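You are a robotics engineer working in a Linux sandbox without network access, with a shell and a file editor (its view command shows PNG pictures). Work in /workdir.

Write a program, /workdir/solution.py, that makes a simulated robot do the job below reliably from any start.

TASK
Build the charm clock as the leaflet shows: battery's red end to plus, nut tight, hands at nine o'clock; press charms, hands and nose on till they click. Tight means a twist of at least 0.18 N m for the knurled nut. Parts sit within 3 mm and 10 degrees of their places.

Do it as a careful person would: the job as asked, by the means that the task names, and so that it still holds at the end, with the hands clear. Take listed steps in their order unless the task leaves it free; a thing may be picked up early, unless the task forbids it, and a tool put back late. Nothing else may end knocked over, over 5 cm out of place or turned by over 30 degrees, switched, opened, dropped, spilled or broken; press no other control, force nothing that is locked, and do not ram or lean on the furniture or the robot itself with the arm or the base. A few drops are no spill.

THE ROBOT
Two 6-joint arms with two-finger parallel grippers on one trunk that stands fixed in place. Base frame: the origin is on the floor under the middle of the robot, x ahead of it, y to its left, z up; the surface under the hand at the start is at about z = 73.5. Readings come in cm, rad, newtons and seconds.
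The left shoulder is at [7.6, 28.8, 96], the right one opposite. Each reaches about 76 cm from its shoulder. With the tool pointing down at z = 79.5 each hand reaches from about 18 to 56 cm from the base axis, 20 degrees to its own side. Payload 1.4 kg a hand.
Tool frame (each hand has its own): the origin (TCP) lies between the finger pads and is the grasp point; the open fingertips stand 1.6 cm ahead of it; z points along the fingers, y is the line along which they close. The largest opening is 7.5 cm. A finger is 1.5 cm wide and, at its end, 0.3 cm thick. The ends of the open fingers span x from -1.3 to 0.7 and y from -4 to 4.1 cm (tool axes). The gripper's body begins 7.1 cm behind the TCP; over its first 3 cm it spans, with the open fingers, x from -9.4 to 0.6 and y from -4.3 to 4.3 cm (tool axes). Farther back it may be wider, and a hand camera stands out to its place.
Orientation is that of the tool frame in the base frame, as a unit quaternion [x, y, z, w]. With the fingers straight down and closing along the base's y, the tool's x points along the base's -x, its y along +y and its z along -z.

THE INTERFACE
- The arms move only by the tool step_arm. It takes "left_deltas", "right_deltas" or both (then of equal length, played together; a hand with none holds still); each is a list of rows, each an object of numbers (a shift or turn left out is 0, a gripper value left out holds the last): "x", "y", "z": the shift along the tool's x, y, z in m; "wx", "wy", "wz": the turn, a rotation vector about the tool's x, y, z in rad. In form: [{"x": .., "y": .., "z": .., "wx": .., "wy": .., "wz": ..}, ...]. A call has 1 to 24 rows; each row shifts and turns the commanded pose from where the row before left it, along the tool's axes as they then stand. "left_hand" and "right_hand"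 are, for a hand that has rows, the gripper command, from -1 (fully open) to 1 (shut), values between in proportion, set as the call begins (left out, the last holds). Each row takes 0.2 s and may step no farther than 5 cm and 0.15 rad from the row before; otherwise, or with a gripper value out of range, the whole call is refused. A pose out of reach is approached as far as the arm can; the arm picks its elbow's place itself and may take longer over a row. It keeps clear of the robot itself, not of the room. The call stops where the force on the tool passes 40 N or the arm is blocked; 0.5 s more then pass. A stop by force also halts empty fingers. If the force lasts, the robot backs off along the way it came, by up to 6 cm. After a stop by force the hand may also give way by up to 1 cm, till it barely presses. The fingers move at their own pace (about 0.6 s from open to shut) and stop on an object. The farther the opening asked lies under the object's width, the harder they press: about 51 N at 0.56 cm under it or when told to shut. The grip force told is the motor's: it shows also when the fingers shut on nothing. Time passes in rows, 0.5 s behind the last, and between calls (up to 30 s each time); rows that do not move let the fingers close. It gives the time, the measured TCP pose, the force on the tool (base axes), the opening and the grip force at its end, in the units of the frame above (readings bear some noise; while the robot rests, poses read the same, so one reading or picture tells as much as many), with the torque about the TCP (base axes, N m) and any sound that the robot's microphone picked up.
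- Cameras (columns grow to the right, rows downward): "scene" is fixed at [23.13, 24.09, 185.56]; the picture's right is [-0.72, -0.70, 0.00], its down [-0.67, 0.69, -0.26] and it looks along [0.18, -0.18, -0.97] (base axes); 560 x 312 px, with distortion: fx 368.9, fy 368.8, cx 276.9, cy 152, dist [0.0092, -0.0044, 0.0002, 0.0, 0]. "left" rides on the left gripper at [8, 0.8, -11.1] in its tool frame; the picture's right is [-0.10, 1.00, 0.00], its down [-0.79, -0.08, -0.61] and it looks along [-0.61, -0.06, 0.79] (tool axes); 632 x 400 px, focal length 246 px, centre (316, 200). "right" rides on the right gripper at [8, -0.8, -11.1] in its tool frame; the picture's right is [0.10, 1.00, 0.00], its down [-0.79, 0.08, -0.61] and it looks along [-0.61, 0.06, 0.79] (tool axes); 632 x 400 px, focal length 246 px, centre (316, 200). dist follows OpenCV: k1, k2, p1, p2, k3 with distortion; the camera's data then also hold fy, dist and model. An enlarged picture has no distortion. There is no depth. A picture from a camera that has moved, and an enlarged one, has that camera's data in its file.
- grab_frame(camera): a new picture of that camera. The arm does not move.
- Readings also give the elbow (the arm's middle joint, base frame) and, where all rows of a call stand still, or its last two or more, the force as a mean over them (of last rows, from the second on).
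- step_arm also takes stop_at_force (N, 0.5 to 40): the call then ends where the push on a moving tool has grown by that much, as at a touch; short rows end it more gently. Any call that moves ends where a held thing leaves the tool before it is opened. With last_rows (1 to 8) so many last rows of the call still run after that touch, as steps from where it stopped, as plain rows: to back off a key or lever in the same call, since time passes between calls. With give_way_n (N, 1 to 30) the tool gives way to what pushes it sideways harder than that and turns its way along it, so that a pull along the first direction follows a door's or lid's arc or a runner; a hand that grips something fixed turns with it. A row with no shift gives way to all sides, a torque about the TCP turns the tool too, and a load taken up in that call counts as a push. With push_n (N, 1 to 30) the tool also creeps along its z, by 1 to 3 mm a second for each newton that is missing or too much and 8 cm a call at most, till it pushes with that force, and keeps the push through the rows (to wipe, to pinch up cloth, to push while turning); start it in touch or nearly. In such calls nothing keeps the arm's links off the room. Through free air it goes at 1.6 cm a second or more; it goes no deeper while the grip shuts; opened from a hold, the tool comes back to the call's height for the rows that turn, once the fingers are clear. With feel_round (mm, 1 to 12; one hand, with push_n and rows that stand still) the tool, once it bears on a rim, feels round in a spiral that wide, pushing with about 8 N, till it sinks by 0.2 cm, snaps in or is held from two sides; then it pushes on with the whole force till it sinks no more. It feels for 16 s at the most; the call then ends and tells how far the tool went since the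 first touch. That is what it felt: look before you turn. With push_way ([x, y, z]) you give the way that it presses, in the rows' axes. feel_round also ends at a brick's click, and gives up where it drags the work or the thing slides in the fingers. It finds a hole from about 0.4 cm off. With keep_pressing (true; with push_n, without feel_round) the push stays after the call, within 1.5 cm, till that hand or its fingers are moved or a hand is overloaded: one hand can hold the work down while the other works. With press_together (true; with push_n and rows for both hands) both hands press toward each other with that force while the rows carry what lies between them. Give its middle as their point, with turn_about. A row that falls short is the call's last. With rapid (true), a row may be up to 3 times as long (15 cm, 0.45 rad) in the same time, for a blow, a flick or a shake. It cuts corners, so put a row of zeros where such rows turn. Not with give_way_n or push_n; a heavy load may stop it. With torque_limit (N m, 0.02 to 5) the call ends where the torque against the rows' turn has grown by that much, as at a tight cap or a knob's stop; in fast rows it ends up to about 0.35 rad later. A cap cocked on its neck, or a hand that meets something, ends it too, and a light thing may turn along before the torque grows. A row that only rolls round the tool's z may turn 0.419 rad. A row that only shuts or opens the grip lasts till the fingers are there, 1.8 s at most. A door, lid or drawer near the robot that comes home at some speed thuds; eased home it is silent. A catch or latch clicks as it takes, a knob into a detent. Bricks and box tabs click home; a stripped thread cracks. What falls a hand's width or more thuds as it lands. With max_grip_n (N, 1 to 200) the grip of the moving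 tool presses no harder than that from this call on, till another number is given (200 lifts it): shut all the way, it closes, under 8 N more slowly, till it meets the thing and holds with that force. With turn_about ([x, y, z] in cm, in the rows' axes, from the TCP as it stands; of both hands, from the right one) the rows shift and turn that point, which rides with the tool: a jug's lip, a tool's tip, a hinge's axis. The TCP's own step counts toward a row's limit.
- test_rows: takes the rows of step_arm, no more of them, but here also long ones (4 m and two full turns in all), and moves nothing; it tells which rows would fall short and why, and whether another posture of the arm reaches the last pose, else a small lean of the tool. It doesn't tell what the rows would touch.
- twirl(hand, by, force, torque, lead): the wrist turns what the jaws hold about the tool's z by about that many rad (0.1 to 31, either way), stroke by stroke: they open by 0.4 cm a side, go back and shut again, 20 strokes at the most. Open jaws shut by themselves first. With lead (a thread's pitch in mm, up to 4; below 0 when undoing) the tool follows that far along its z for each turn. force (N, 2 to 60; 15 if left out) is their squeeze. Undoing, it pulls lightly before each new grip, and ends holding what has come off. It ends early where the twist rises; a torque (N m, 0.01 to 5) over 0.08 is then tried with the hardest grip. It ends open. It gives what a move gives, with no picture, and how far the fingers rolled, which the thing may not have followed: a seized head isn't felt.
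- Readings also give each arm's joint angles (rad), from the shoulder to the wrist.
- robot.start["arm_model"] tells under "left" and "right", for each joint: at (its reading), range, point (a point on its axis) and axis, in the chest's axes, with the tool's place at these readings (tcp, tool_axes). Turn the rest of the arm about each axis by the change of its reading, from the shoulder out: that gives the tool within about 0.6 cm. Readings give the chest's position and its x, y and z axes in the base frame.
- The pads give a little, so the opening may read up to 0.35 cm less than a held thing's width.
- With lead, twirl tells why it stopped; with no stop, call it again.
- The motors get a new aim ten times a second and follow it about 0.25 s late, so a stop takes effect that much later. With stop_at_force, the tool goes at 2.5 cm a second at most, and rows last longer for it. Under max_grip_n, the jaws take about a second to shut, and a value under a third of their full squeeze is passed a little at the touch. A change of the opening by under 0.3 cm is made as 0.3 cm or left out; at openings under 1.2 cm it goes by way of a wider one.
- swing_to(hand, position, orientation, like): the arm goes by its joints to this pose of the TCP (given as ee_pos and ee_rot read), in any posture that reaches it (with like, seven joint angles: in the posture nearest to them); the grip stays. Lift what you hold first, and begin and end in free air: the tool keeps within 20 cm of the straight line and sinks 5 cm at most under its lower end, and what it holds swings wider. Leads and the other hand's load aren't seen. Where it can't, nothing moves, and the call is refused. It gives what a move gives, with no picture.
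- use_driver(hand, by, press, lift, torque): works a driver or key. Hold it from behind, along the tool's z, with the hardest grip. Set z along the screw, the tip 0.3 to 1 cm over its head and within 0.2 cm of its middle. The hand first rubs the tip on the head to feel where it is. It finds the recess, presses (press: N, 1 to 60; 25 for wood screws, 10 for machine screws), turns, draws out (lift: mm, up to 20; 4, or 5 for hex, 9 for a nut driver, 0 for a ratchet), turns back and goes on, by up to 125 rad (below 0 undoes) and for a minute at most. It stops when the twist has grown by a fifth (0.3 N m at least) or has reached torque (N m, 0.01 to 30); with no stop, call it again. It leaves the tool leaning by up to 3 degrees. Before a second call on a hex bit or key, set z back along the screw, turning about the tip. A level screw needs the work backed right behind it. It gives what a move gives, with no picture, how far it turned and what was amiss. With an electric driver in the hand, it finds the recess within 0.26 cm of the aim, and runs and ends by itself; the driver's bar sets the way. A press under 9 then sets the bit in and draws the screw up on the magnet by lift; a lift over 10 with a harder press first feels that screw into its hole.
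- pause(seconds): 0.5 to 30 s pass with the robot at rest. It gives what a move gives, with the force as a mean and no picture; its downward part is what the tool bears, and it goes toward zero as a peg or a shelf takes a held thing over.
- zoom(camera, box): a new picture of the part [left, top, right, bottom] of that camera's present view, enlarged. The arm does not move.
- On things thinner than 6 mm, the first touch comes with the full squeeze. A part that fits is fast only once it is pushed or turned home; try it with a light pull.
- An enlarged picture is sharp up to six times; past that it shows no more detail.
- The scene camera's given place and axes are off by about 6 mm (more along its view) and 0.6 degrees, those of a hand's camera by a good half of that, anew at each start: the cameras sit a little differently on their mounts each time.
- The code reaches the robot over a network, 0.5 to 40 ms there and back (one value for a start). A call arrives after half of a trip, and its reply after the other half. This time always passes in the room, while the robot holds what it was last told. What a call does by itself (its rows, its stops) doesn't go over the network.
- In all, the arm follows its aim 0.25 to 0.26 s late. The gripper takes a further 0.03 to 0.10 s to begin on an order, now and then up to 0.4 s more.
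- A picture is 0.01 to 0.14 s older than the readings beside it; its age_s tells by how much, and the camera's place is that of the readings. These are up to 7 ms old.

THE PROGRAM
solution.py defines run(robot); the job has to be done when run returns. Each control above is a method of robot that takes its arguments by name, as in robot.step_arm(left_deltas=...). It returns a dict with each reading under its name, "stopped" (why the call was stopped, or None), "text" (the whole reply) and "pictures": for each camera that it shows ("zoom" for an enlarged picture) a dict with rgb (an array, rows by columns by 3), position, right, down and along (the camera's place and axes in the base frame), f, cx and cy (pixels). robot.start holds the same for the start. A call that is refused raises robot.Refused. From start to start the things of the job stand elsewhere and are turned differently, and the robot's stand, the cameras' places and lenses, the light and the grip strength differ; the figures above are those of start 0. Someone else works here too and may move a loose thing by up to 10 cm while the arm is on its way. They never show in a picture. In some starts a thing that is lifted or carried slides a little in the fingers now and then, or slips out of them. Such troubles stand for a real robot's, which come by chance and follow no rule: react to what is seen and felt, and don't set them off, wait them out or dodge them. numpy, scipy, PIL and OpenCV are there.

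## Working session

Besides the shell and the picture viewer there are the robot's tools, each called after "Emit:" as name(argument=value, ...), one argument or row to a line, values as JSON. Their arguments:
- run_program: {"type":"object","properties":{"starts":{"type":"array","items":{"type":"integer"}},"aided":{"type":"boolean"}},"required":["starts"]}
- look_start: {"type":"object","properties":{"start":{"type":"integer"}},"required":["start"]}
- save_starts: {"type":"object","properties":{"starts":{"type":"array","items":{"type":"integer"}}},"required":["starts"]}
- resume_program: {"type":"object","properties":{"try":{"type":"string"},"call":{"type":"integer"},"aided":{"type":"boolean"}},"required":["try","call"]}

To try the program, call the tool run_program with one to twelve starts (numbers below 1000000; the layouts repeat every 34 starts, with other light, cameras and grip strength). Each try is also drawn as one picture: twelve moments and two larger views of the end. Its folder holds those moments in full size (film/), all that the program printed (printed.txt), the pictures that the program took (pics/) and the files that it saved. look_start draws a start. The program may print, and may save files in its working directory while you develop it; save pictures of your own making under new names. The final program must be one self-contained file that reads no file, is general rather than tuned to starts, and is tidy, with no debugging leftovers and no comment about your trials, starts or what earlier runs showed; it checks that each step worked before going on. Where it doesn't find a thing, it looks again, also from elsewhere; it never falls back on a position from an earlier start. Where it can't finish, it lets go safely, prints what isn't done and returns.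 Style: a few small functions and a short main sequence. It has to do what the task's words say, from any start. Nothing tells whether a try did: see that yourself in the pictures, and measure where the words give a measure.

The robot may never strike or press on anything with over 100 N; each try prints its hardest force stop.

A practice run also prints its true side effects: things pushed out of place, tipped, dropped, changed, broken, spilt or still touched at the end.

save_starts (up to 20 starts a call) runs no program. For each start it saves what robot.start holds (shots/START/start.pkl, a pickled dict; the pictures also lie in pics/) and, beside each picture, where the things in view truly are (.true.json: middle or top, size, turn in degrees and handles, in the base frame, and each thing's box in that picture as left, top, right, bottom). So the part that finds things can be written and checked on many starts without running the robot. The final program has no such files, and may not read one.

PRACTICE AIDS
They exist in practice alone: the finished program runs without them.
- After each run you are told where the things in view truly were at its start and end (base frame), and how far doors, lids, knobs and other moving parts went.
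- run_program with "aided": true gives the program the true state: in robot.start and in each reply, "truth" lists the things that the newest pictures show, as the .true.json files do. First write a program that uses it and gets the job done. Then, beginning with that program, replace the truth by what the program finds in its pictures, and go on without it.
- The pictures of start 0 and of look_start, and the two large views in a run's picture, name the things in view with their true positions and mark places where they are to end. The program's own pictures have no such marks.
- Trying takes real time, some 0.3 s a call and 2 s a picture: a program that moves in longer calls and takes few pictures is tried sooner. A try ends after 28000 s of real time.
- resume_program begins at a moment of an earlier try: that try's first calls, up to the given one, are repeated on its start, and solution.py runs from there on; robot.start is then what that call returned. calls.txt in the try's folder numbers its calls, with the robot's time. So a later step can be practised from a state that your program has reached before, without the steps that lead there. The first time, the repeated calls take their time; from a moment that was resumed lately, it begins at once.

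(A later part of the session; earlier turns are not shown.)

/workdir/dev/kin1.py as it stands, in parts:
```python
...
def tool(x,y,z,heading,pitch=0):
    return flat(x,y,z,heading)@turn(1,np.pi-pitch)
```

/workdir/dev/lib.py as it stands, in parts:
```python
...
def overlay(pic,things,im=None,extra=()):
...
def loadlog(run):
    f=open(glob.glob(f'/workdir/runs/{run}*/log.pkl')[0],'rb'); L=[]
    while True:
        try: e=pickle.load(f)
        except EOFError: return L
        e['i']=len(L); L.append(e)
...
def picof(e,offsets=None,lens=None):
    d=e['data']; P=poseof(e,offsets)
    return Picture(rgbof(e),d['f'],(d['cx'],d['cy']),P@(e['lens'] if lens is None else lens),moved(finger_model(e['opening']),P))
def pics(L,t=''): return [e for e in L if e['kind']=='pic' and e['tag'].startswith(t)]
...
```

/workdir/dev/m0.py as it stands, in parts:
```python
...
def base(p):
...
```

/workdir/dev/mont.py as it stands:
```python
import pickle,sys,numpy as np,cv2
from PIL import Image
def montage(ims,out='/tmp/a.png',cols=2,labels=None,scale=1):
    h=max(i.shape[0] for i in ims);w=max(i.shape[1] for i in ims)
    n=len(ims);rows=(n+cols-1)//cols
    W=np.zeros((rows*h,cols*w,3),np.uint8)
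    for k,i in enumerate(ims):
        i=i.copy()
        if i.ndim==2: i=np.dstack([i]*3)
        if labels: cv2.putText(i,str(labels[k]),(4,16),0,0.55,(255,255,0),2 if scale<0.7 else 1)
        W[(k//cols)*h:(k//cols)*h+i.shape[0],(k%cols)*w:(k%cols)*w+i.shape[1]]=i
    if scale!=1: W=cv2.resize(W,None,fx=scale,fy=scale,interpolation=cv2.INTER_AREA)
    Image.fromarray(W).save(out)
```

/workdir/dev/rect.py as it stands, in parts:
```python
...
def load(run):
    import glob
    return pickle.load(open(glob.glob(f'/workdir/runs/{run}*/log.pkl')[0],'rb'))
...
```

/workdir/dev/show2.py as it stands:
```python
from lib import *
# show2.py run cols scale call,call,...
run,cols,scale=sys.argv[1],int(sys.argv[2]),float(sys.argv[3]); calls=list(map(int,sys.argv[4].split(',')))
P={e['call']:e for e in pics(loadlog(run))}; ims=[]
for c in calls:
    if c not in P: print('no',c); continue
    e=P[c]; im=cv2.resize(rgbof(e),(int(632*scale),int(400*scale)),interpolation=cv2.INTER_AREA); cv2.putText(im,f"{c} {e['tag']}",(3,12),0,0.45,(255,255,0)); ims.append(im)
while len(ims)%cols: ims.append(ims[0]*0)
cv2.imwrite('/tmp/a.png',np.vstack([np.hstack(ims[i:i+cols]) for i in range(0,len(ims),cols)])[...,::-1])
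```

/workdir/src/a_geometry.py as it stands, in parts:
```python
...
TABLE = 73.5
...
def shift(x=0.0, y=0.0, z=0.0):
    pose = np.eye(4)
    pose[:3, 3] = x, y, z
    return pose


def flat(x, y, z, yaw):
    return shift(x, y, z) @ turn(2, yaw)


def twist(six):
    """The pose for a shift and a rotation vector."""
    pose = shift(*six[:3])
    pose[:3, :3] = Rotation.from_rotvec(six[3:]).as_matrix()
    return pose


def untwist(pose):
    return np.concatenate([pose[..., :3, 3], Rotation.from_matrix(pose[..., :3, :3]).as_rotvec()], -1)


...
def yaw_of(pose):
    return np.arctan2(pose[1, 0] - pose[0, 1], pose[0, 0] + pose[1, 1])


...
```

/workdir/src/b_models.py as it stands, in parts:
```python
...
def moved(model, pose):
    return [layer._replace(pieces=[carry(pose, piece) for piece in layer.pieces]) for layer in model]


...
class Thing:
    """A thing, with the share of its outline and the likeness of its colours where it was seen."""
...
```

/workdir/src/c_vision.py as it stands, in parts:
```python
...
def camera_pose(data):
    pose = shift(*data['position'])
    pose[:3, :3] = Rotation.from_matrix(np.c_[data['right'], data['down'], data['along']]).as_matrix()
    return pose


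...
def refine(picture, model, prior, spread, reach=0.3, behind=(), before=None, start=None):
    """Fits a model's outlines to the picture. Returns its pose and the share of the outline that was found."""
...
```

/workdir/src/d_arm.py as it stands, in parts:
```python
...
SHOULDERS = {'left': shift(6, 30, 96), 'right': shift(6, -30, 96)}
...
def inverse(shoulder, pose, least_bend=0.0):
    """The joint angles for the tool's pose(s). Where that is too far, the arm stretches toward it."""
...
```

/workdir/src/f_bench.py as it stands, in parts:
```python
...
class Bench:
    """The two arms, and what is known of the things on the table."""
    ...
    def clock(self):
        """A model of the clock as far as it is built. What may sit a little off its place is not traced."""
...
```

```bash
cd /workdir; sed -n '60,232p' /tmp/t.txt | grep -v ">>" | cut -c1-130
```

```text
[323] screw False 0.04 [-0.17 -0.05 -0.18] 5.85 2.45 5.7 None
[324] screw False 0.04 [-0.08 0.03 -0.1 ] -66.34 2.45 7.9 None
[325] screw False -0.07 [ 0.14 0.14 -0.04] -121.31 2.45 1.6 stopped in row 17 (left hand): the torque grew by the amount
[326] screw True 0.11 [-0.07 0.03 -0.17] -124.17 2.41 6.6 None
[327] screw False -0.05 [ 0.03 -0.03 -0.06] -136.47 2.38 0.6 stopped in row 4 (left hand): the torque grew by the amount 
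[328] screw True 0.18 [-0.07 -0.02 -0.21] -137.31 2.38 6.6 None
[329] screw True 0.23 [-0.12 0.01 -0.2 ] -140.6 2.38 5.6 None
[330] screw True 0.32 [-0.09 0.01 -0.19] -143.64 2.38 4.8 None
[336] clock 0.87 [ 0.11 -0.06 0.02 -0.06 0.06 -0.51] z -0.0
[338] nut grip 2.41 [ 0.06 -0.13 0.15]
[340] screw False -0.1 [ 0.05 -0.15 -0.01] 72.52 2.35 1.7 stopped in row 3 (left hand): the torque grew by the amount 
[341] screw True 0.05 [-0.03 0.02 -0.19] 72.38 2.35 7.9 None
[342] screw False -0.2 [ 0.08 -0.11 0.01] 70.82 2.35 -0.4 stopped in row 2 (left hand): the torque grew by the amount 
[343] screw True 0.4 [ 0.05 0.01 -0.21] 67.43 2.35 7.1 None
[346] SNAP tight
[346] route hour hand [ 50.27 -21.42] 1.22 right [26. 10.] pitch 6.0 width 1.48
[349] hover hour hand 0.93 0.43 [ 0.49 -0.7 -0.31] -2.61 z -0.36
[357] gripped 1.36 1.48 [ 0.02 -0.06 0.03]
[359] held hour hand [0.98] [-0.01 0.06 -0.04 -0.32 -0.06 3.35] 1.36
[361] held hour hand [0.85] [-0.01 0.02 -0.03 0.22 0.06 -0. ] 1.36
[362] put [-0.02 0.06 -0.18] [-0.4, -0.3, 0.4]
[364] route hour hand [25.98 10.06] 0.02 left final pitch 0.0 width 1.48
[369] hover hour hand 0.54 0.29 [-0.01 -0.83 0.06] 0.93 z 0.06
[374] route hour hand [26.04 9.51] 0.02 left final pitch 0.0 width 1.48
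[376] hover hour hand 0.92 0.27 [-0.04 0.04 -0.04] 0.65 z -0.09
[381] gripped 1.36 1.48 [0.04 0.09 0.07]
[383] held hour hand [0.95] [ 0.01 0. -0.02 0.18 -0.11 0.13] 1.36
[385] clock 0.93 [-0.18 0.24 -0.07 0.28 0.08 0.71] z -0.08
[386] held hour hand [0.99] [ 0. -0.01 -0. 0.09 -0.1 -0.07] 1.36
[387] near [-0. 0.6 29.8 0.2 -0. -0.2] F [0.0, -1.4, 0.6] 
[388] down [-0.3 1.1 20.9 -0. 0.7 0.2] F [-0.9, 0.3, -0.5] 
[389] down [-0.5 -1.5 15.5 0. 0. -0.1] F [1.7, -1.2, 0.5] 
[390] down [-1.4 -0.2 7.7 0.2 0.1 -0.2] F [-2.1, 1.2, -0.3] 
[391] down [ 0.2 -0.8 2.4 -0.1 -0. -0. ] F [1.9, -0.3, 4.5] 
[392] down [ 0.1 -0.6 1.9 -0.2 -0.1 -0. ] F [-0.5, -0.5, 5.0] 
[393] touch [-0.1 -0.5 0.9 -0.1 -0. 0. ] F [0.5, -0.6, 6.3] 
[395] press 8 [-0.6 -0.8 -0.5 -0.2 0.1 -0.1] F [1.3, -1.9, 12.6] 
[396] press 16 [-1.8 -1.3 -3.2 -0.5 0.4 -0.1] F [-0.7, -0.3, 17.9] snap
[400] clock 0.92 [ 0.01 -0.03 0.12 0.02 -0.06 -0.01] z 0.05
[401] truth [([46.1, 6.7, 79.8], [79.4, 80.3], -90.0, 0)] [45.9 4.83 79.25] -0.65
[401] SNAP hour hand
[401] route minute hand [ 59.38 -29.08] 1.02 right final pitch 24.0 width 1.48
[405] hover minute hand 0.99 0.33 [ 0.45 -0.32 -0.09] -0.01 z -0.1
[413] gripped 1.36 1.48 [ 0.14 -0.01 0. ]
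[415] held minute hand [0.88] [ 0.01 0.08 -0.1 -0.24 -0.02 1.35] 1.36
[417] clock 0.88 [-0. 0.24 -0.01 0.01 0.11 0.01] z 0.03
[418] held minute hand [0.72] [-0.01 0.08 -0.05 0.01 -0.06 -0.07] 1.36
[419] near [-5. 4.2 34.7 1.2 1.3 -0.1] F [0.4, -1.2, -0.1] 
[420] down [ 3. -2.6 18.2 -0.7 -1. 0.3] F [-2.0, -1.4, 0.5] 
[421] down [ 0.1 -0.7 11.1 -0. 0. -0.1] F [0.2, 0.7, 0.6] 
[422] down [-0.1 -0.8 10.1 0.1 0.2 0.4] F [-0.9, -0.2, 7.5] 
[423] touch [ 0. -1. 9.7 0.1 0.1 0.4] F [-3.3, -3.3, 7.8] 
[427] clock 0.87 [-0.01 -0.18 -0.08 -0.16 -0.11 0.18] z -0.05
[428] held minute hand [0.82] [-0.01 0.1 -0.07 0.27 -0.04 -0. ] 1.36
[429] near [-2.8 3.7 28.2 0.9 0.9 -0.3] F [-1.0, -0.4, -0.8] 
[430] down [-0.8 1.6 27. 0.3 0.2 0.2] F [-0.7, 0.0, 0.2] 
[431] touch [ 2.6 -2.6 17.1 -0.8 -0.7 0.2] F [-0.6, -1.1, 1.8] 
[435] clock 0.88 [-0.01 0.01 0.04 0. 0.03 -0.02] z -0.01
[436] held minute hand [0.74] [-0. 0.01 -0. -0.05 -0.15 0.02] 1.36
[437] near [-0.3 0.6 14.9 0.3 0.2 0.1] F [1.9, 1.5, -1.1] 
[438] down [ 0.2 0.1 10.1 -0.1 -0.1 -0.3] F [0.3, -0.9, 0.9] 
[439] down [ 0.2 0.6 7.6 0.1 -0.1 0.1] F [1.6, 1.6, 1.0] 
[440] down [ 0.1 0.4 4.4 0.2 -0. 0.2] F [0.3, 1.5, 0.4] 
[441] down [-0.1 0.4 2.2 0.1 0. -0.1] F [-1.0, -2.3, 3.2] 
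[442] down [-0.1 0.4 2.1 0.1 0. -0.1] F [-1.7, -2.6, 3.3] 
[443] touch [ 0.2 0.1 1.8 0. -0.1 -0. ] F [-1.6, -0.8, 6.1] 
[445] press 8 [ 0.7 -0.8 1.2 -0.1 -0.2 0. ] F [-0.4, -0.6, 11.6] 
[446] press 16 [ 1.7 -1.9 -0.4 -0.3 -0.5 0.1] F [-1.2, -2.3, 20.1] snap
[450] clock 0.1 [ 0.09 0.05 -0.13 0.02 0.11 -0.42] z -0.14
[451] truth [([48.8, 5.0, 80.8], [80.3, 81.2], -90.0, 0)] [45.99 4.84 79.99] -90.49
[451] SNAP minute hand
[451] route nose [ 63.99 -14.11] 1.72 right [ 24. -12.] pitch 36.0 width 1.74
[453] hover nose 0.76 0.33 [ 0.22 0.14 -0.17] -0.24 z -0.17
[461] gripped 1.6 1.74 [-0.01 0.06 -0.02]
[463] held nose [0.19, 0.19, 0.19, 0.2] [-0.05 -0.03 -0.01 0.02 0.05 -0.27] 1.6
[465] held nose [0.9] [ 0.01 -0.01 -0.04 -0.14 0.31 0.64] 1.6
[466] put [ 0.53 -0.04 -0.07] [-0.1, 0.1, 1.0]
[468] route nose [ 24.53 -12.04] 0.02 left final pitch 0.0 width 1.74
[473] hover nose 0.59 0.42 [-0.82 -0.16 0.17] -84.72 z 0.17
[478] gripped 1.6 1.74 [ 0.05 -0.02 -0.08]
[480] held nose [0.36, 0.37, 0.38, 0.38] [ 0.04 -0. 0. 0.01 -0.02 0.72] 1.6
[482] clock 0.81 [-0.02 0.01 -0.01 0.3 -0.06 -0.15] z -0.02
[483] held nose [0.76] [ 0.01 0. 0.11 0.09 -0.06 0.11] 1.6
[484] near [ 1.4 0.1 10. 0.1 0.2 -0. ] F [0.7, -0.5, -0.9] 
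[485] down [ 1.7 0.6 5.8 0.1 -0.4 0.1] F [0.9, -1.6, 4.0] 
[486] down [ 1.3 0.1 4.9 -0.2 -0.7 -0. ] F [-0.5, -0.1, 7.0] 
[487] touch [ 0.4 0.2 3.3 -0.3 -0.6 -0. ] F [0.8, -0.4, 7.9] snap
[492] clock 0.81 [-0.03 -0.04 0.11 -0.1 -0.03 0.02] z 0.09
[493] truth [([46.1, 5.0, 81.9], [81.2, 82.5], 178.0, 0)] [45.94 4.9 80.94] 29.39
[493] SNAP nose
[493] route heart [29.77 -0.54] 0.02 left final pitch 6.0 width 2.35
[496] hover heart 0.62 0.29 [ 0.18 -0.18 -0.01] -0.37 z 0.0
[502] gripped 2.35 2.35 [-0.14 -0.04 0.03]
[504] held heart [0.71] [-0.17 -0.19 0.04 0.12 -0.1 0.75] 2.35
[506] clock 0.93 [ 0.14 0.19 -0.14 -0.19 0.22 -0.07] z -0.05
[507] held heart [0.57] [ 0.01 -0.02 0.02 -0.02 -0.02 0.42] 2.35
[508] near [ 0.1 -0.2 1.2 -0.5 -0.3 0.4] F [2.8, -2.0, 4.5] 
[509] down [-0.1 -0.5 1.9 -0.1 -0.3 -0.1] F [3.6, -1.5, 2.9] 
[510] touch [-0.3 -1. 1. -0. -0.2 -0.1] F [2.1, -0.2, 5.8] 
[512] press 8 [-0.1 -1.7 -0.8 -0. -0.2 -0.3] F [1.7, -0.2, 10.8] 
[513] press 16 [-0.4 -2.4 -4. -0.3 -0.1 -0.3] F [3.0, -0.8, 15.3] snap
[517] clock 0.96 [ 0.01 0.07 0.05 0.08 -0.11 0.21] z -0.0
[518] truth [([53.1, 9.2, 77.8], [77.2, 78.3], -91.0, 0)] [53.44 8.82 77.16] -90.48
[518] SNAP heart
[518] route star [ 28.52 -25.93] 1.07 right [ 26. -16.] pitch 0.0 width 2.85
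[522] hover star 0.95 0.31 [ 0.98 -0.27 -0. ] -0.44 z 0.0
[528] gripped 2.72 2.85 [0.04 0.03 0.09]
[530] held star [0.94] [ 0.13 0.03 -0.42 0.21 0.16 0.5 ] 2.72
[532] held star [0.83] [-0.01 0. 0.03 -0.2 0.03 0.23] 2.72
[533] put [-0.18 -0.07 -0.22] [0.5, -0.6, -0.9]
[535] route star [ 25.82 -16.07] 0.02 left final pitch 6.0 width 2.85
[539] hover star 0.97 0.4 [-0.5 -0.24 0.2 ] -0.21 z 0.2
[547] gripped 2.72 2.85 [ 0.04 -0.09 0.34]
[549] held star [0.84] [ 0.01 -0.22 0.04 -0.08 -0.15 0.07] 2.72
[551] clock 0.87 [-0.07 -0.35 -0.1 0.1 -0.15 0.05] z -0.1
[552] held star [0.77] [-0.02 -0.08 -0.09 -0.09 0.1 -0.6 ] 2.72
[553] near [-2.5 0.8 2.2 -0.2 0.5 0.1] F [2.0, -2.0, 2.5] 
[554] down [-2.2 1.2 1.5 0.7 0.4 0.5] F [0.4, -0.6, 6.1] 
[555] touch [-2.7 1. 0.7 0.6 0.5 0.5] F [0.4, 0.0, 7.6] 
[557] press 8 [-3.1 0.3 -0.6 0.4 0.6 0.5] F [1.0, -0.3, 12.5] 
[558] press 16 [-3.8 -0.7 -2.7 0.3 0.7 0.5] F [2.2, -1.8, 19.3] 
[559] press 22 [-6.4 -0.9 -5.4 0.2 1.2 0.5] F [1.9, -0.1, 23.6] 
[562] clock 0.8 [-0.12 0.03 0.13 0.08 -0.01 0.11] z 0.02
[563] held star [0.69] [ 0. -0. 0.01 -0.1 0.25 -0.04] 2.72
[564] near [ 3.4 0.2 9.5 -0. -0.3 0.3] F [1.9, -0.3, -0.5] 
[565] down [-0.6 1. 1.4 0.1 -0.1 0.2] F [1.3, -0.7, 1.5] 
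[566] down [-0.5 0.8 0.8 0.1 -0.1 0.1] F [-1.4, 0.6, 2.6] 
[567] touch [-1. 0.5 -0.1 0. -0. 0. ] F [-0.4, 0.8, 4.6] 
[569] press 8 [-1.1 -0. -1.3 0. -0. -0.1] F [1.4, -0.4, 11.4] 
[570] press 16 [-2.9 -0.6 -3.3 -0.2 0.5 -0.1] F [-0.3, 0.8, 16.4] 
[571] press 22 [-4.5 -1.2 -6.1 -0.2 0.8 -0.2] F [1.0, -0.2, 22.1] 
[574] clock 0.77 [ 0.06 -0.03 0.02 0.01 -0.08 -0.05] z 0.04
[575] held star [0.76] [-0. 0.01 0.01 -0.14 -0.18 0.15] 2.72
[576] near [ 2.4 0.6 11.4 -0.1 -0.6 0. ] F [-1.6, 1.1, 0.2] 
[577] down [ 1.6 -0. 3.8 -0. -0.2 0.1] F [-1.1, 0.5, 0.9] 
[578] down [ 0.7 -0.9 -1.3 -0. -0.1 -0. ] F [-0.3, 0.4, 2.9] 
[579] touch [ 0.9 -1.3 -2.1 -0.1 -0.1 0. ] F [0.4, -0.3, 8.2] 
[581] press 8 [ 0.1 -1.7 -3.4 -0.3 0.1 -0. ] F [1.0, 0.5, 10.8] 
[582] press 16 [-1.2 -2.2 -6.1 -0.3 0.4 0. ] F [1.6, -0.7, 16.7] 
[583] press 22 [-2.7 -2.5 -7.9 -0.4 0.7 0.1] F [0.9, 0.2, 21.0] 
[586] clock 0.79 [-0.02 0.04 -0.03 -0.1 0.04 -0.24] z 0.02
[587] held star [0.72] [ 0. -0.01 -0.02 -0.12 -0.01 -0.25] 2.72
[588] near [ 1.1 1. 8. -0.1 -0.2 -0.2] F [-3.1, 1.1, 0.0] 
[589] down [ 1.9 0.8 4.5 -0. -0.5 -0. ] F [0.6, -1.0, 0.3] 
[590] down [-0.5 -0.2 -1.1 -0. -0.1 0.3] F [-1.7, 1.6, 2.3] 
[591] touch [ 0. -0.6 -1.7 -0. -0.1 0.2] F [-0.5, 0.0, 5.2] 
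[593] press 8 [-0.8 -1.3 -3.3 -0.1 0.2 0.1] F [-1.0, 0.8, 10.9] 
[594] press 16 [-1.7 -2.2 -5.8 -0.3 0.4 0.3] F [1.6, -1.0, 16.5] 
[595] press 22 [-3.6 -2.8 -8.2 -0.3 0.7 0.3] F [0.9, 0.4, 22.0] 
[598] clock 0.78 [-0.07 0.03 0. 0.02 0.07 -0.15] z 0.02
[599] held star [0.75] [-0. 0.01 0.02 -0.19 -0.22 -0.01] 2.72
[600] near [ 3.7 -0.1 10.8 -0.1 -0.9 0.1] F [0.6, 0.0, 0.2] 
[601] down [-0. 0.5 4.1 0.2 -0.5 -0.1] F [-1.8, 1.0, 1.5] 
[602] down [ 2.7 -0.3 3.3 0. -0.8 -0.1] F [-0.4, 1.8, 0.2] 
[603] touch [ 0.9 -1.4 -0.7 -0.3 -0.3 -0.1] F [1.9, -0.8, 2.7] 
[605] press 8 [ 0.6 -1.9 -2.5 -0.4 -0.1 0. ] F [1.4, -0.1, 7.8] 
[606] press 16 [-0.7 -2.4 -4.5 -0.5 0.2 0. ] F [2.2, -0.1, 15.5] 
[607] press 22 [-1.4 -2.7 -6.8 -0.6 0.3 0. ] F [1.3, 0.8, 19.7] 
[610] clock 0.78 [ 0.02 0.11 0.03 0.05 -0.04 -0.34] z 0.05
[611] held star [0.74] [ 0. 0.02 0.02 -0.17 -0.21 0.19] 2.72
[612] near [ 2.1 0.5 10. -0. -0.7 0.4] F [-0.5, 1.2, 0.2] 
[613] down [ 2.6 -0.2 3.7 -0. -0.5 -0.3] F [-0.6, -0.3, 0.8] 
[614] down [ 1.5 -0.5 0.7 0. -0.5 0.2] F [1.1, 0.2, 3.5] 
[615] touch [ 1.1 -0.8 -0.2 0. -0.4 0.2] F [-0.1, -0.1, 6.5] 
[617] press 8 [ 0.6 -1.3 -1.7 -0.1 -0.3 0.2] F [1.3, -1.3, 11.6] 
[618] press 16 [-2.1 -2.6 -6.2 -0.5 0.2 0.2] F [0.1, -0.7, 17.9] snap
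[622] clock 0.84 [-0.01 -0.1 0. -0.02 -0.09 0.04] z 0.05
[623] truth [([50.4, 12.4, 77.8], [77.2, 78.3], -18.0, 0)] [50.22 12.08 77.2 ] -19.05
[623] SNAP star
```

```bash
cd /workdir/dev; python show2.py 027_start2 3 1.0 556,568,580,592,604,616
```

```text
(no output)
```

View /tmp/a.png

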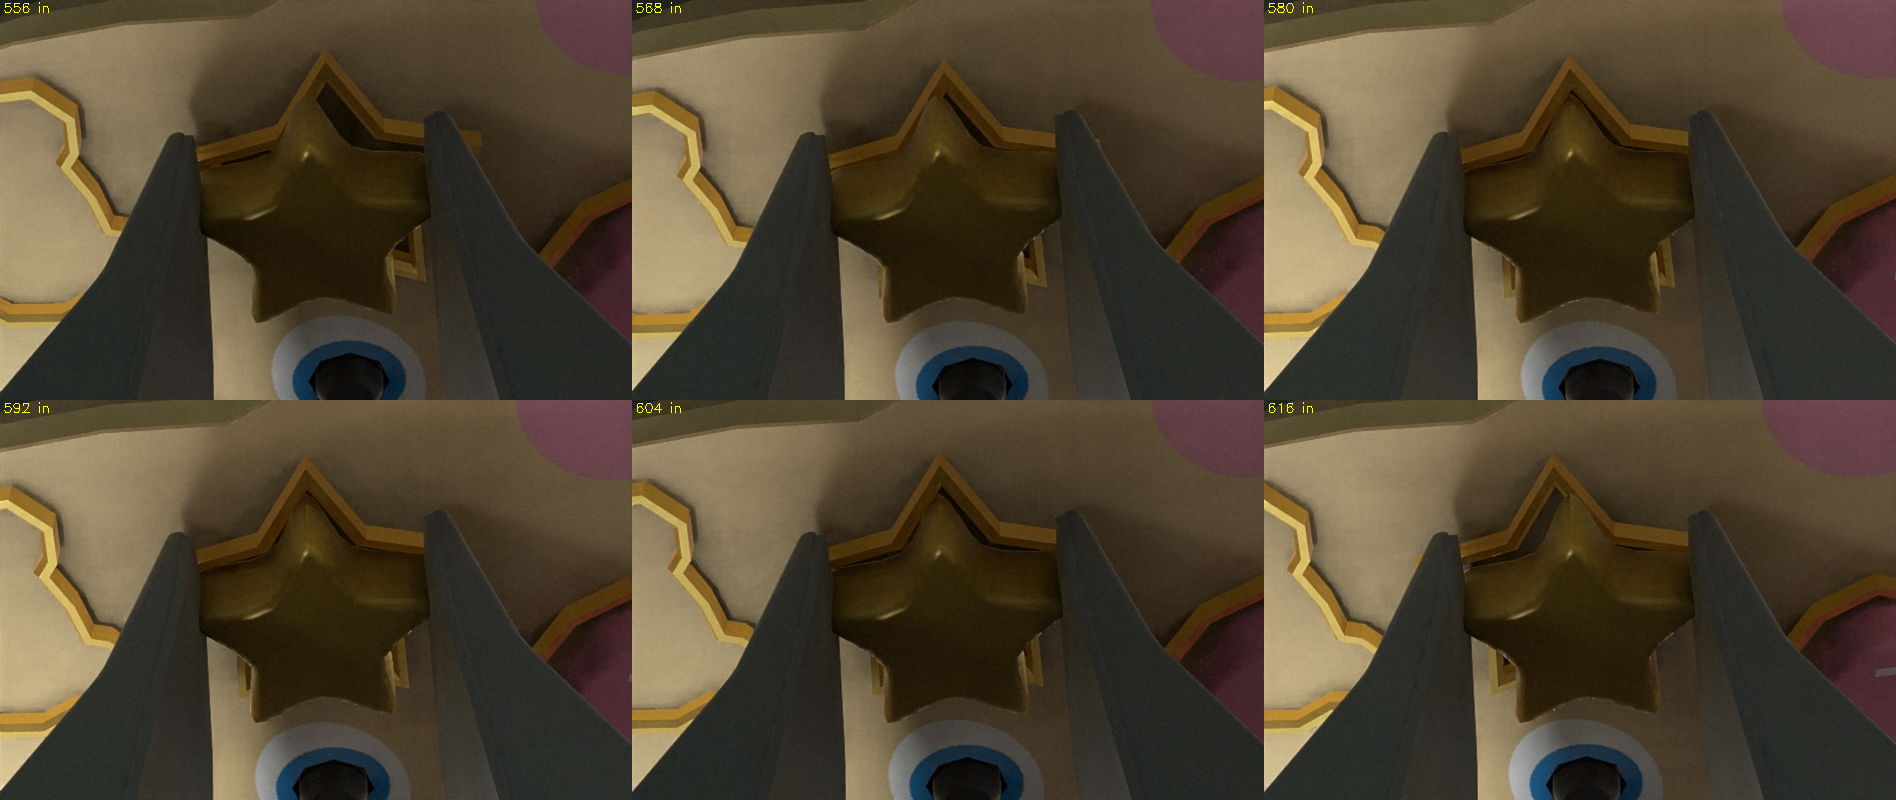

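```bash
cd /workdir/dev; cat > f1.py <<'E'
from lib import *
def rawpose(r,side):
    P=shift(*r[side+'_ee_pos']); P[:3,:3]=Rotation.from_quat(r[side+'_ee_rot']).as_matrix(); return P
def track(runs,side):
    """yields (command joints, reading joints, entry); command is relative when unknown"""
    C=None; out=[]
    for run in runs:
      for e in loadlog(run):
        if e['kind']!='step' or e['side']!=side: continue
        R=rawpose(e['reply'],side)
        if C is None and not out:
            s=pickle.load(open(f"/workdir/shots/{int(run.split('start')[1])%34}/start.pkl",'rb')); C=rawpose(s,side)
        for row in e['rows']: C=C@twist(np.array([row.get(k,0) for k in ('x','y','z','wx','wy','wz')])*[100,100,100,1,1,1])
        if 'now the measured' in e['reply']['text']: C=R
        out.append((inverse(SHOULDERS[side],C),inverse(SHOULDERS[side],R),e))
    return out
if __name__=='__main__':
  for run in sys.argv[1:]:
    for side in ('left','right'):
        D=track([run],side); C=np.array([d[0] for d in D]); R=np.array([d[1] for d in D]); lag=(C-R)*1000
        dR=np.diff(R,axis=0); s=''
        for j in range(6):
            m=abs(dR[:,j])>0.03; w=np.sign(dR[m,j]); l=lag[1:][m,j]
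            A=np.c_[w,np.ones(len(w))]; c=np.linalg.lstsq(A,l,rcond=None)[0]; s+=f' | {c[0]:5.1f} {c[1]:5.1f} ±{np.std(l-A@c):4.1f}'
        print(run,side[0],len(D),s)
E
python f1.py 011_start2 011_start5 011_start8 011_start11 011_start14 011_start17 012_start2 012_start17; grep -v ">>" /workdir/runs/027_start2/text.txt | sed -n '/\[539\]/,/\[547\]/p' | cut -c1-100; python - <<'E'
import sys; sys.path.insert(0,'/workdir/dev')
from lib import *
L=loadlog('027_start2')
prev=None
for e in L:
    if e['kind']=='step' and (539<=e['call']<=547 or 405<=e['call']<=421):
        print(e['call'],e['side'],len(e['rows']),e['pose'][:3,3],(e['reading']*1000).round(), np.array([sum(r.get(k,0) for r in e['rows']) for k in 'xyz'])*100)
E
```

```text
011_start2 l 27  |   3.2   0.8 ± 2.0 |  13.5  -0.8 ± 3.0 |   6.7  -0.2 ± 7.4 |   4.8   0.0 ± 6.9 |   7.0   0.5 ± 3.4 |   7.5  -0.2 ± 3.4
011_start2 r 27  |  97.7 -94.9 ±239.5 |  67.1 -147.0 ±270.7 |  19.2  87.0 ±234.3 |  33.5  14.3 ±68.5 |  29.4  21.5 ±60.6 |  47.9 -117.0 ±235.1
011_start5 l 37  |   4.6  -0.8 ± 1.7 |  12.3  -2.9 ± 3.4 |   7.1   3.9 ± 8.1 |   5.3  -3.4 ± 7.0 |   7.9  -0.8 ± 1.1 |   7.3   0.8 ± 2.5
011_start5 r 1  |   0.0   0.0 ± nan |   0.0   0.0 ± nan |   0.0   0.0 ± nan |   0.0   0.0 ± nan |   0.0   0.0 ± nan |   0.0   0.0 ± nan
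011_start8 l 25  |   4.6   0.3 ± 1.9 |  14.7   2.8 ± 6.1 |   8.5  -7.2 ±10.2 |   5.0   4.1 ± 6.7 |   7.1  -1.8 ± 3.5 |   5.8  -1.5 ± 2.1
011_start8 r 23  |   4.8  -0.1 ± 1.7 |  14.4   2.5 ± 5.7 |   8.8  -5.8 ± 9.1 |  11.0   2.2 ± 5.8 |  10.1  -1.9 ± 2.4 |   8.0  -0.7 ± 2.0
011_start11 l 26  |   3.6   0.1 ± 1.9 |  13.0   0.6 ± 4.1 |   8.7  -4.4 ± 6.0 |   7.8  -0.3 ± 3.5 |   9.1   0.9 ± 1.9 |   7.5  -0.3 ± 3.1
011_start11 r 28  | -60.2  62.6 ±104.7 | -31.8  22.2 ±62.7 | -169.7 -241.2 ±359.5 | -24.9  28.8 ±85.3 | 118.1 -128.5 ±210.1 |  32.3 -27.1 ±63.7
011_start14 l 26  |   3.5  -1.3 ± 2.8 |  13.8   3.3 ± 5.4 |   8.2  -7.2 ± 9.7 |   5.2   2.3 ± 5.0 |   7.9   0.7 ± 3.0 |   8.7   1.3 ± 2.6
011_start14 r 25  |   3.7  -0.5 ± 1.6 |  13.5  -0.5 ± 4.1 |  10.3  -0.2 ± 5.5 |   5.1   0.2 ± 2.9 |   7.6  -1.2 ± 1.9 |   8.0  -2.4 ± 2.5
011_start17 l 28  |   4.7   0.4 ± 1.2 |  13.1   1.5 ± 3.5 |   8.2  -3.7 ± 5.5 |   6.9   2.1 ± 4.0 |   7.8   0.7 ± 2.3 |   5.0  -1.3 ± 2.5
011_start17 r 23  |   3.9  -1.1 ± 3.4 |  16.1  -1.0 ± 5.8 |   9.7   2.4 ± 9.2 |   6.1  -1.0 ± 8.5 |   7.0   1.9 ± 2.9 |   8.4  -0.7 ± 2.5
012_start2 l 58  |   3.5   0.3 ± 1.8 |  13.5  -3.6 ± 7.2 |   7.9  -3.8 ±11.6 |   5.1   6.2 ± 9.4 |   7.0   1.5 ± 1.8 |   8.1   0.2 ± 4.0
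012_start2 r 25  |  83.9 -80.5 ±189.2 |  12.0 -89.3 ±166.4 | -49.4  80.6 ±241.4 |   3.6  14.9 ±36.0 | -17.2 -23.9 ±103.3 |  45.6  12.8 ±73.7
012_start17 l 61  |   3.4   0.3 ± 2.6 |  10.9  -1.4 ± 9.2 |   6.2  -0.9 ±10.5 |   5.2   1.6 ± 8.3 |   7.6  -0.6 ± 2.4 |   4.5  -2.2 ± 4.4
012_start17 r 23  |   4.7  -1.6 ± 1.7 |  13.0   0.6 ± 4.5 |   8.0  -2.2 ± 6.4 |   9.1   0.7 ± 4.5 |   8.8   1.0 ± 2.9 |   6.6  -0.5 ± 1.5
[539] hover star 0.97 0.4 [-0.5  -0.24  0.2 ] -0.21 z 0.2
[547] gripped 2.72 2.85 [ 0.04 -0.09  0.34]
406 right 3 [ 59.52 -29.23  76.54] [  42. 1164.  897.  778. -145. -376.] [0.29 0.82 3.09]
407 right 2 [ 59.51 -29.12  75.34] [  42. 1185.  902.  754. -140. -375.] [ 1.06 -0.16  1.27]
408 right 2 [ 59.24 -29.15  75.1 ] [  42. 1181.  919.  748. -140. -371.] [-0.76 -0.2  -1.02]
409 right 2 [ 59.19 -29.19  75.12] [  42. 1185.  910.  758. -143. -376.] [-0.57  0.07 -0.4 ]
410 right 2 [ 59.69 -29.17  75.64] [  42. 1176.  912.  742. -143. -376.] [-0.17  0.05 -0.03]
411 right 2 [ 59.48 -29.15  75.53] [  42. 1178.  909.  753. -142. -376.] [ 1.29 -0.33  1.16]
412 right 2 [ 59.22 -29.18  75.22] [  42. 1188.  899.  768. -143. -376.] [ 0.33 -0.17  0.27]
413 right 3 [ 59.19 -29.18  75.22] [  42. 1186.  903.  766. -143. -376.] [0 0 0]
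414 right 4 [ 59.25 -29.14  79.22] [  42. 1138.  839.  876. -143. -374.] [-2.44  0.1  -5.12]
416 right 14 [45.17  4.38 85.02] [ 724. 1084.  688. 1162. -270. -726.] [ 17.45  28.98 -12.76]
419 right 5 [45.68  5.3  85.44] [ 730. 1076.  694. 1121. -270. -740.] [0.12 0.79 0.31]
420 right 6 [45.07  4.57 83.82] [ 730. 1091.  721. 1126. -275. -730.] [ 1.04 -0.94  1.13]
421 right 6 [45.24  4.83 83.1 ] [ 730. 1076.  782. 1063. -271. -738.] [-0.1   0.59  0.45]
540 left 3 [ 25.31 -15.54  76.55] [-1218.  1169.   834.   972.   -11.  -332.] [ 0.09 -1.44  2.76]
541 left 2 [ 25.24 -15.43  75.58] [-1218.  1190.   833.   963.   -14.  -334.] [ 0.11 -0.03  0.89]
542 left 2 [ 25.4  -15.59  75.38] [-1220.  1187.   847.   940.    -3.  -335.] [-0.56  0.42 -0.89]
543 left 2 [ 25.42 -15.82  75.99] [-1220.  1184.   827.   958.    -8.  -341.] [-0.62  0.11 -0.8 ]
544 left 2 [ 25.42 -15.89  75.93] [-1220.  1185.   828.   953.    -9.  -336.] [ 0.13 -0.08  0.17]
545 left 2 [ 25.32 -15.64  75.61] [-1220.  1176.   858.   935.    -9.  -334.] [ 0.26 -0.06  0.08]
546 left 2 [ 25.25 -15.75  75.61] [-1220.  1198.   816.   965.   -15.  -335.] [ 0.81 -0.19  1.37]
547 left 3 [ 25.23 -15.66  75.45] [-1220.  1202.   815.   967.   -15.  -337.] [0 0 0]
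numpy/_core/_methods.py:222: RuntimeWarning: Degrees of freedom <= 0 for slice
  ret = _var(a, axis=axis, dtype=dtype, out=out, ddof=ddof,
numpy/_core/_methods.py:180: RuntimeWarning: invalid value encountered in divide
  arrmean = um.true_divide(arrmean, div, out=arrmean,
numpy/_core/_methods.py:214: RuntimeWarning: invalid value encountered in scalar divide
  ret = ret.dtype.type(ret / rcount)
```

```bash
cd /workdir/dev; python show2.py 027_start2 3 1.0 450,463,480,369,483,488
```

```text
(no output)
```

View /tmp/a.png

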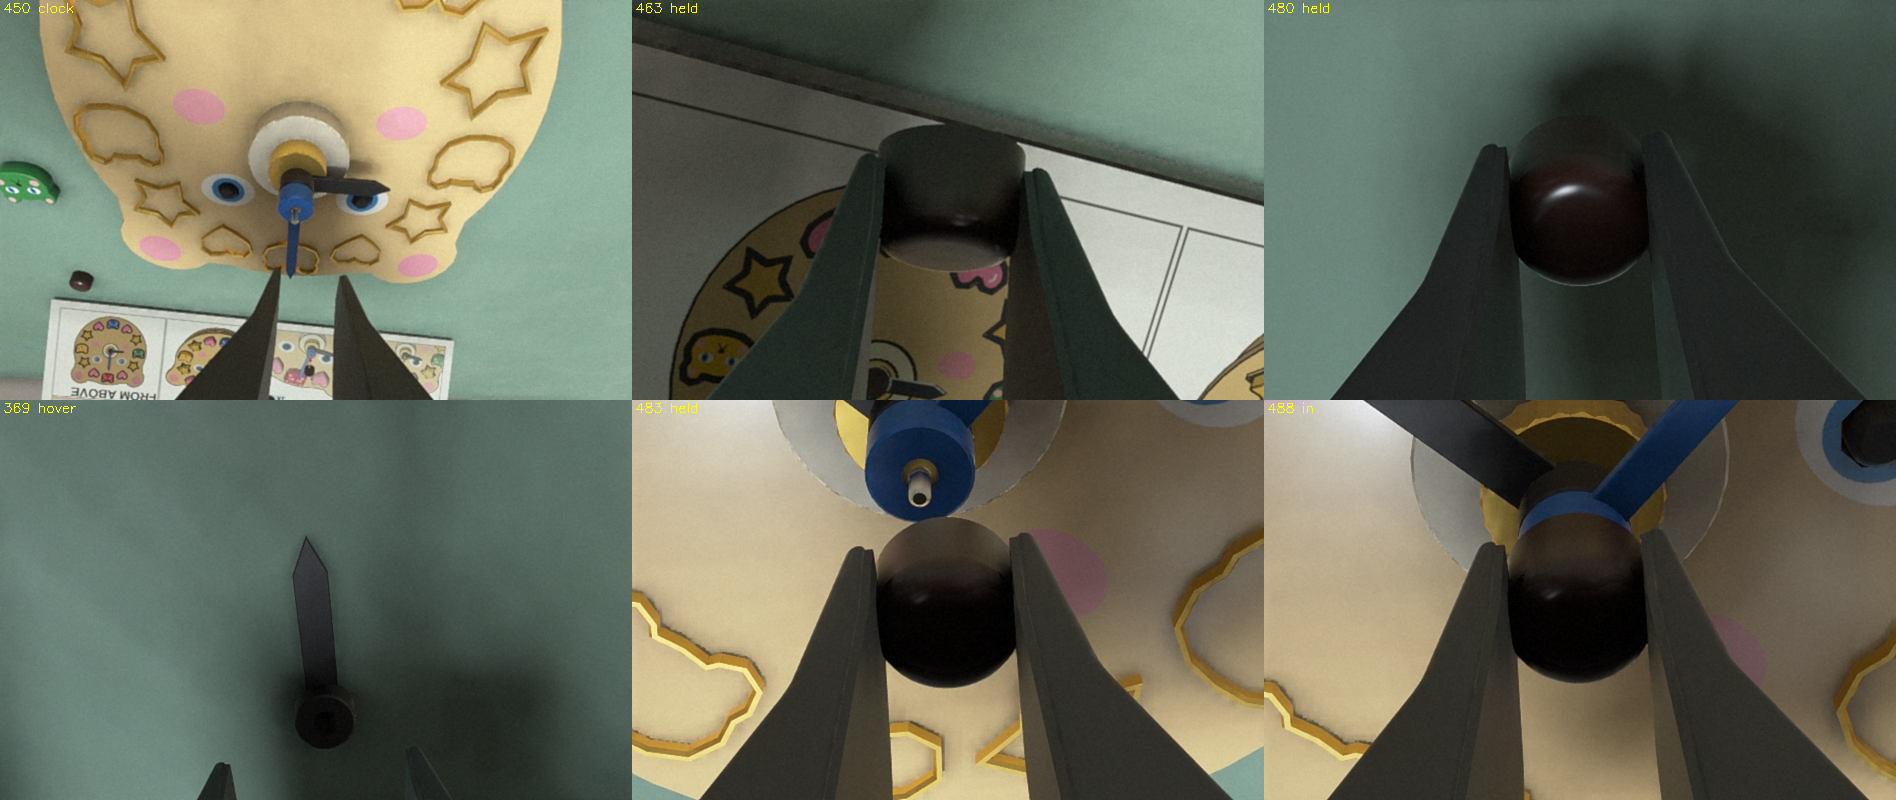

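```bash
cd /workdir/dev; cat > t7.py <<'E'
from lib import *
L=loadlog('027_start2'); S=pickle.load(open('/workdir/runs/027_start2/state_451.pkl','rb'))
b=Bench.__new__(Bench); th=lambda x: Thing(*x[1:]); b.base=th(S['bench']['base']); b.fitted=[th(x) for x in S['bench']['fitted']]
e=[e for e in pics(L) if e['call']==450][0]; pic=picof(e); print(e['data'].get('age_s'),e['data']['f'])
prior=flat(*b.base.pose[:2,3],TABLE,yaw_of(b.base.pose)); ims=[]
ims.append(overlay(pic,[moved(b.clock(),b.base.pose)]))
for reach in (0.6,1.2,2):
    pose,share=refine(pic,b.clock(),prior,(0.6,0.6,0.25,0.01,0.01,0.06),reach,start=b.base.pose); print(reach,share,untwist(inv(prior)@pose))
ims.append(overlay(pic,[moved(b.clock(),pose)]))
cv2.imwrite('/tmp/a.png',np.hstack(ims)[...,::-1])
for e in L:
    if e['kind']=='step' and 446<=e['call']<=449: print(e['call'],e['pose'][:3,3],e['reply']['right_ee_pos'],e['reply']['time'],len(e['rows']))
print(camera_pose(pics(L)[[p['call'] for p in pics(L)].index(450)]['data'])[:3,3], pic.camera[:3,3])
E
python t7.py
```

```text
0.019 387.3
0.6 0.09995317459106445 [ 0.04  0.03 -0.12  0.   -0.    0.02]
1.2 0.10150861740112305 [ 0.09  0.05 -0.14  0.    0.   -0.01]
2 0.10406660288572311 [ 0.09  0.08 -0.14 -0.    0.   -0.  ]
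446 [44.89  4.71 81.98] [45.77, 3.79, 81.93] 837.5 7
447 [45.04  4.91 82.13] [46.02, 3.91, 82.06] 840.5 12
448 [45.    4.97 81.82] [45.91, 4.03, 81.75] 841.8 3
449 [44.82  4.98 85.3 ] [46.0, 4.05, 85.31] 842.9 3
[34.89  4.07 93.34] [33.29  4.33 92.16]
```

View /tmp/a.png

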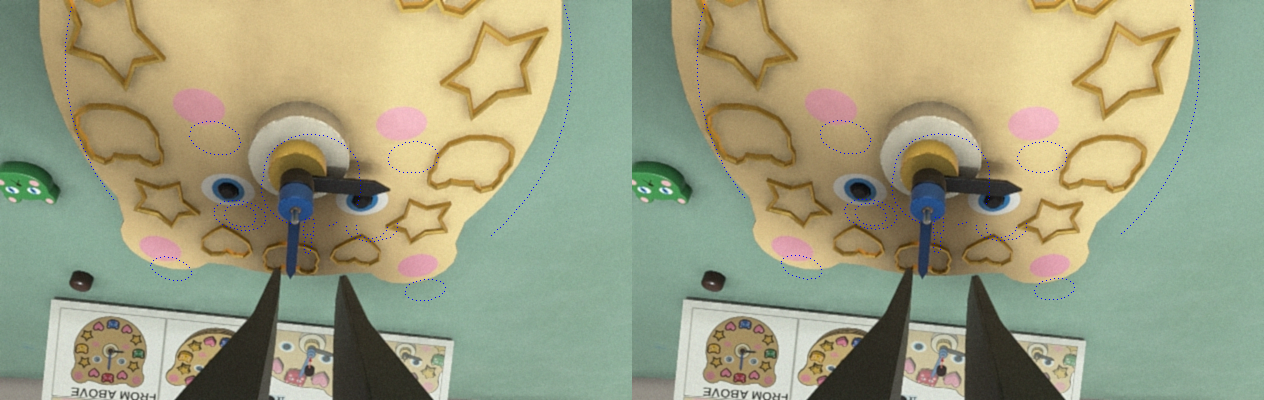

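```bash
cd /workdir/dev; cat > t8.py <<'E'
from f1 import *
s=pickle.load(open("/workdir/shots/2/start.pkl",'rb')); G={k:inv(rawpose(s,k))@camera_pose(s['pictures'][k]) for k in ('left','right')}
L=loadlog(sys.argv[1]); last={}; out=[]
for e in L:
    if e['kind']=='step': last[e['side']]=e
    elif e['side'] in last:
        P=camera_pose(e['data'])@inv(G[e['side']]); R=rawpose(last[e['side']]['reply'],e['side'])
        out.append((e['call'],e['tag'],e['side'][0],(P-R)[:3,3],e['data'].get('age_s')))
D=np.array([norm(o[3]) for o in out]); print(np.percentile(D,[50,75,90,100]))
for o in out:
    if norm(o[3])>0.08: print(o)
for e in L:
    if e['kind']=='step' and 445<=e['call']<=453: print(e['call'],e['reply']['right_joint angles'],e['reply']['right_contact_force'],e['reply']['right_wrist_torque'],e['reply']['right_width'])
E
python t8.py 027_start2
```

```text
[0.08 0.09 0.11 0.13]
(361, 'held', 'r', array([-0.08, -0.02, -0.01]), 0.022)
(369, 'hover', 'l', array([0.02, 0.09, 0.03]), 0.023)
(370, 'hover', 'l', array([0.02, 0.09, 0.03]), 0.015)
(374, 'around', 'l', array([0.06, 0.11, 0.  ]), 0.021)
(376, 'hover', 'l', array([-0.02,  0.09,  0.01]), 0.046)
(385, 'clock', 'l', array([-0.02,  0.07,  0.04]), 0.042)
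(386, 'held', 'l', array([-0.02,  0.07,  0.04]), 0.03)
(394, 'in', 'l', array([0.01, 0.09, 0.03]), 0.024)
(400, 'clock', 'l', array([0.01, 0.1 , 0.03]), 0.046)
(401, 'after', 'l', array([0.01, 0.1 , 0.03]), 0.047)
(465, 'held', 'r', array([-0.09, -0.04, -0.02]), 0.02)
(473, 'hover', 'l', array([0.02, 0.1 , 0.02]), 0.043)
(480, 'held', 'l', array([0.02, 0.08, 0.02]), 0.037)
(482, 'clock', 'l', array([0.03, 0.1 , 0.04]), 0.028)
(483, 'held', 'l', array([0.03, 0.1 , 0.04]), 0.015)
(488, 'in', 'l', array([0.03, 0.09, 0.04]), 0.046)
(492, 'clock', 'l', array([0.03, 0.07, 0.03]), 0.015)
(493, 'after', 'l', array([0.03, 0.07, 0.03]), 0.022)
(522, 'hover', 'r', array([-0.11,  0.02, -0.03]), 0.029)
(539, 'hover', 'l', array([0.01, 0.09, 0.02]), 0.025)
(549, 'held', 'l', array([0.05, 0.1 , 0.01]), 0.036)
(551, 'clock', 'l', array([0.01, 0.1 , 0.01]), 0.017)
(552, 'held', 'l', array([0.01, 0.1 , 0.  ]), 0.027)
(556, 'in', 'l', array([0.02, 0.08, 0.01]), 0.021)
(562, 'clock', 'l', array([0.02, 0.08, 0.01]), 0.04)
(563, 'held', 'l', array([0.02, 0.08, 0.02]), 0.027)
(568, 'in', 'l', array([0.  , 0.1 , 0.02]), 0.019)
(574, 'clock', 'l', array([0.04, 0.08, 0.02]), 0.023)
(575, 'held', 'l', array([0.04, 0.08, 0.01]), 0.024)
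(580, 'in', 'l', array([0.01, 0.09, 0.01]), 0.032)
(586, 'clock', 'l', array([0.02, 0.07, 0.04]), 0.026)
(587, 'held', 'l', array([0.02, 0.07, 0.04]), 0.017)
(598, 'clock', 'l', array([-0.  ,  0.08,  0.03]), 0.031)
(599, 'held', 'l', array([0.  , 0.08, 0.03]), 0.041)
(604, 'in', 'l', array([ 0.01,  0.08, -0.  ]), 0.033)
(611, 'held', 'l', array([0.01, 0.09, 0.01]), 0.029)
(616, 'in', 'l', array([0.03, 0.13, 0.01]), 0.044)
445 [0.735, 1.075, 0.0, 0.82, 1.031, 1.838, 0.735] [-0.4, -0.6, 11.6] [0.01, -0.08, -0.01] 1.36
446 [0.735, 1.073, 0.0, 0.829, 1.03, 1.84, 0.735] [-1.2, -2.3, 20.1] [0.04, -0.13, -0.03] 1.36
447 [0.731, 1.08, 0.0, 0.81, 1.035, 1.836, 0.737] [-1.0, -0.8, 5.0] [-0.01, -0.07, -0.02] 1.36
448 [0.733, 1.079, 0.0, 0.827, 1.019, 1.833, 0.737] [0.0, 0.2, -0.9] [-0.04, 0.03, 0.03] 2.18
449 [0.731, 1.136, 0.0, 0.571, 1.241, 1.826, 0.735] [2.8, 3.9, 1.3] [-0.05, 0.0, 0.01] 2.18
452 [0.265, 1.223, 0.0, 0.787, 0.621, 1.566, 0.021] [-1.6, -0.5, 1.3] [0.0, 0.0, -0.02] 3.77
```

```bash
cd /workdir/dev; cat >> t7.py <<'E'
best=max((refine(pic,b.clock(),shift(x,y,0)@prior,(2,2,2,0.1,0.1,0.1),0.8) for x in (-2,-1,0) for y in (-1,0,1)),key=lambda f:f[1])
print(best[1],untwist(inv(prior)@best[0]),'base yaw',np.degrees(yaw_of(prior)))
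cam=b.base.pose@inv(best[0])@pic.camera; tool=cam@inv(e['lens']) if 'lens' in e else None
e=[e for e in pics(L) if e['call']==450][0]; tool=cam@inv(e['lens']); print('tool err',untwist(inv(e['pose'])@tool)*[1,1,1,57.3,57.3,57.3],tool[:3,3],e['pose'][:3,3])
print(inverse(SHOULDERS['right'],tool)-inverse(SHOULDERS['right'],e['pose']), e['reading'])
for e in pics(L):
    if e['call'] in (435,450,451): print(e['call'],[(t['name'],t['centre'],t['tilt'],t['yaw']) for t in e['truth'] if 'dial' in t['name'] or 'hand' in t['name']],e['data']['f'],e['data']['cx'],e['data']['cy'])
E
python t7.py | tail -6; python show2.py 027_start2 3 1.0 435,444,451
```

```text
0.8733235597610474 [ 0.78 -0.99 -0.9  -0.02 -0.02  0.  ] base yaw -90.48746641382967
tool err [-0.99  0.5  -0.58 -1.2  -1.25  0.61] [45.53  5.46 86.2 ] [44.82  4.98 85.3 ]
[-0.    0.   -0.04  0.    0.    0.  ] [ 0.73  1.14  0.57  1.24 -0.26 -0.73]
435 [('bear face dial', [46.1, 5.0, 77.4], 0, -90.0), ('hour hand', [46.1, 6.7, 79.8], 0, -90.0), ('minute hand', [48.7, 5.1, 83.7], 0, -90.0)] 371.2 300.5 301.9
450 [('bear face dial', [46.1, 5.1, 77.4], 0, -90.0), ('hour hand', [46.1, 6.8, 79.8], 0, -90.0), ('minute hand', [48.8, 5.0, 80.8], 0, -90.0)] 387.3 302.4 315.0
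451 [('bear face dial', [46.1, 5.1, 77.4], 0, -90.0), ('hour hand', [46.1, 6.8, 79.8], 0, -90.0), ('minute hand', [48.8, 5.0, 80.8], 0, -90.0)] 1228.0 307.8 392.5
```

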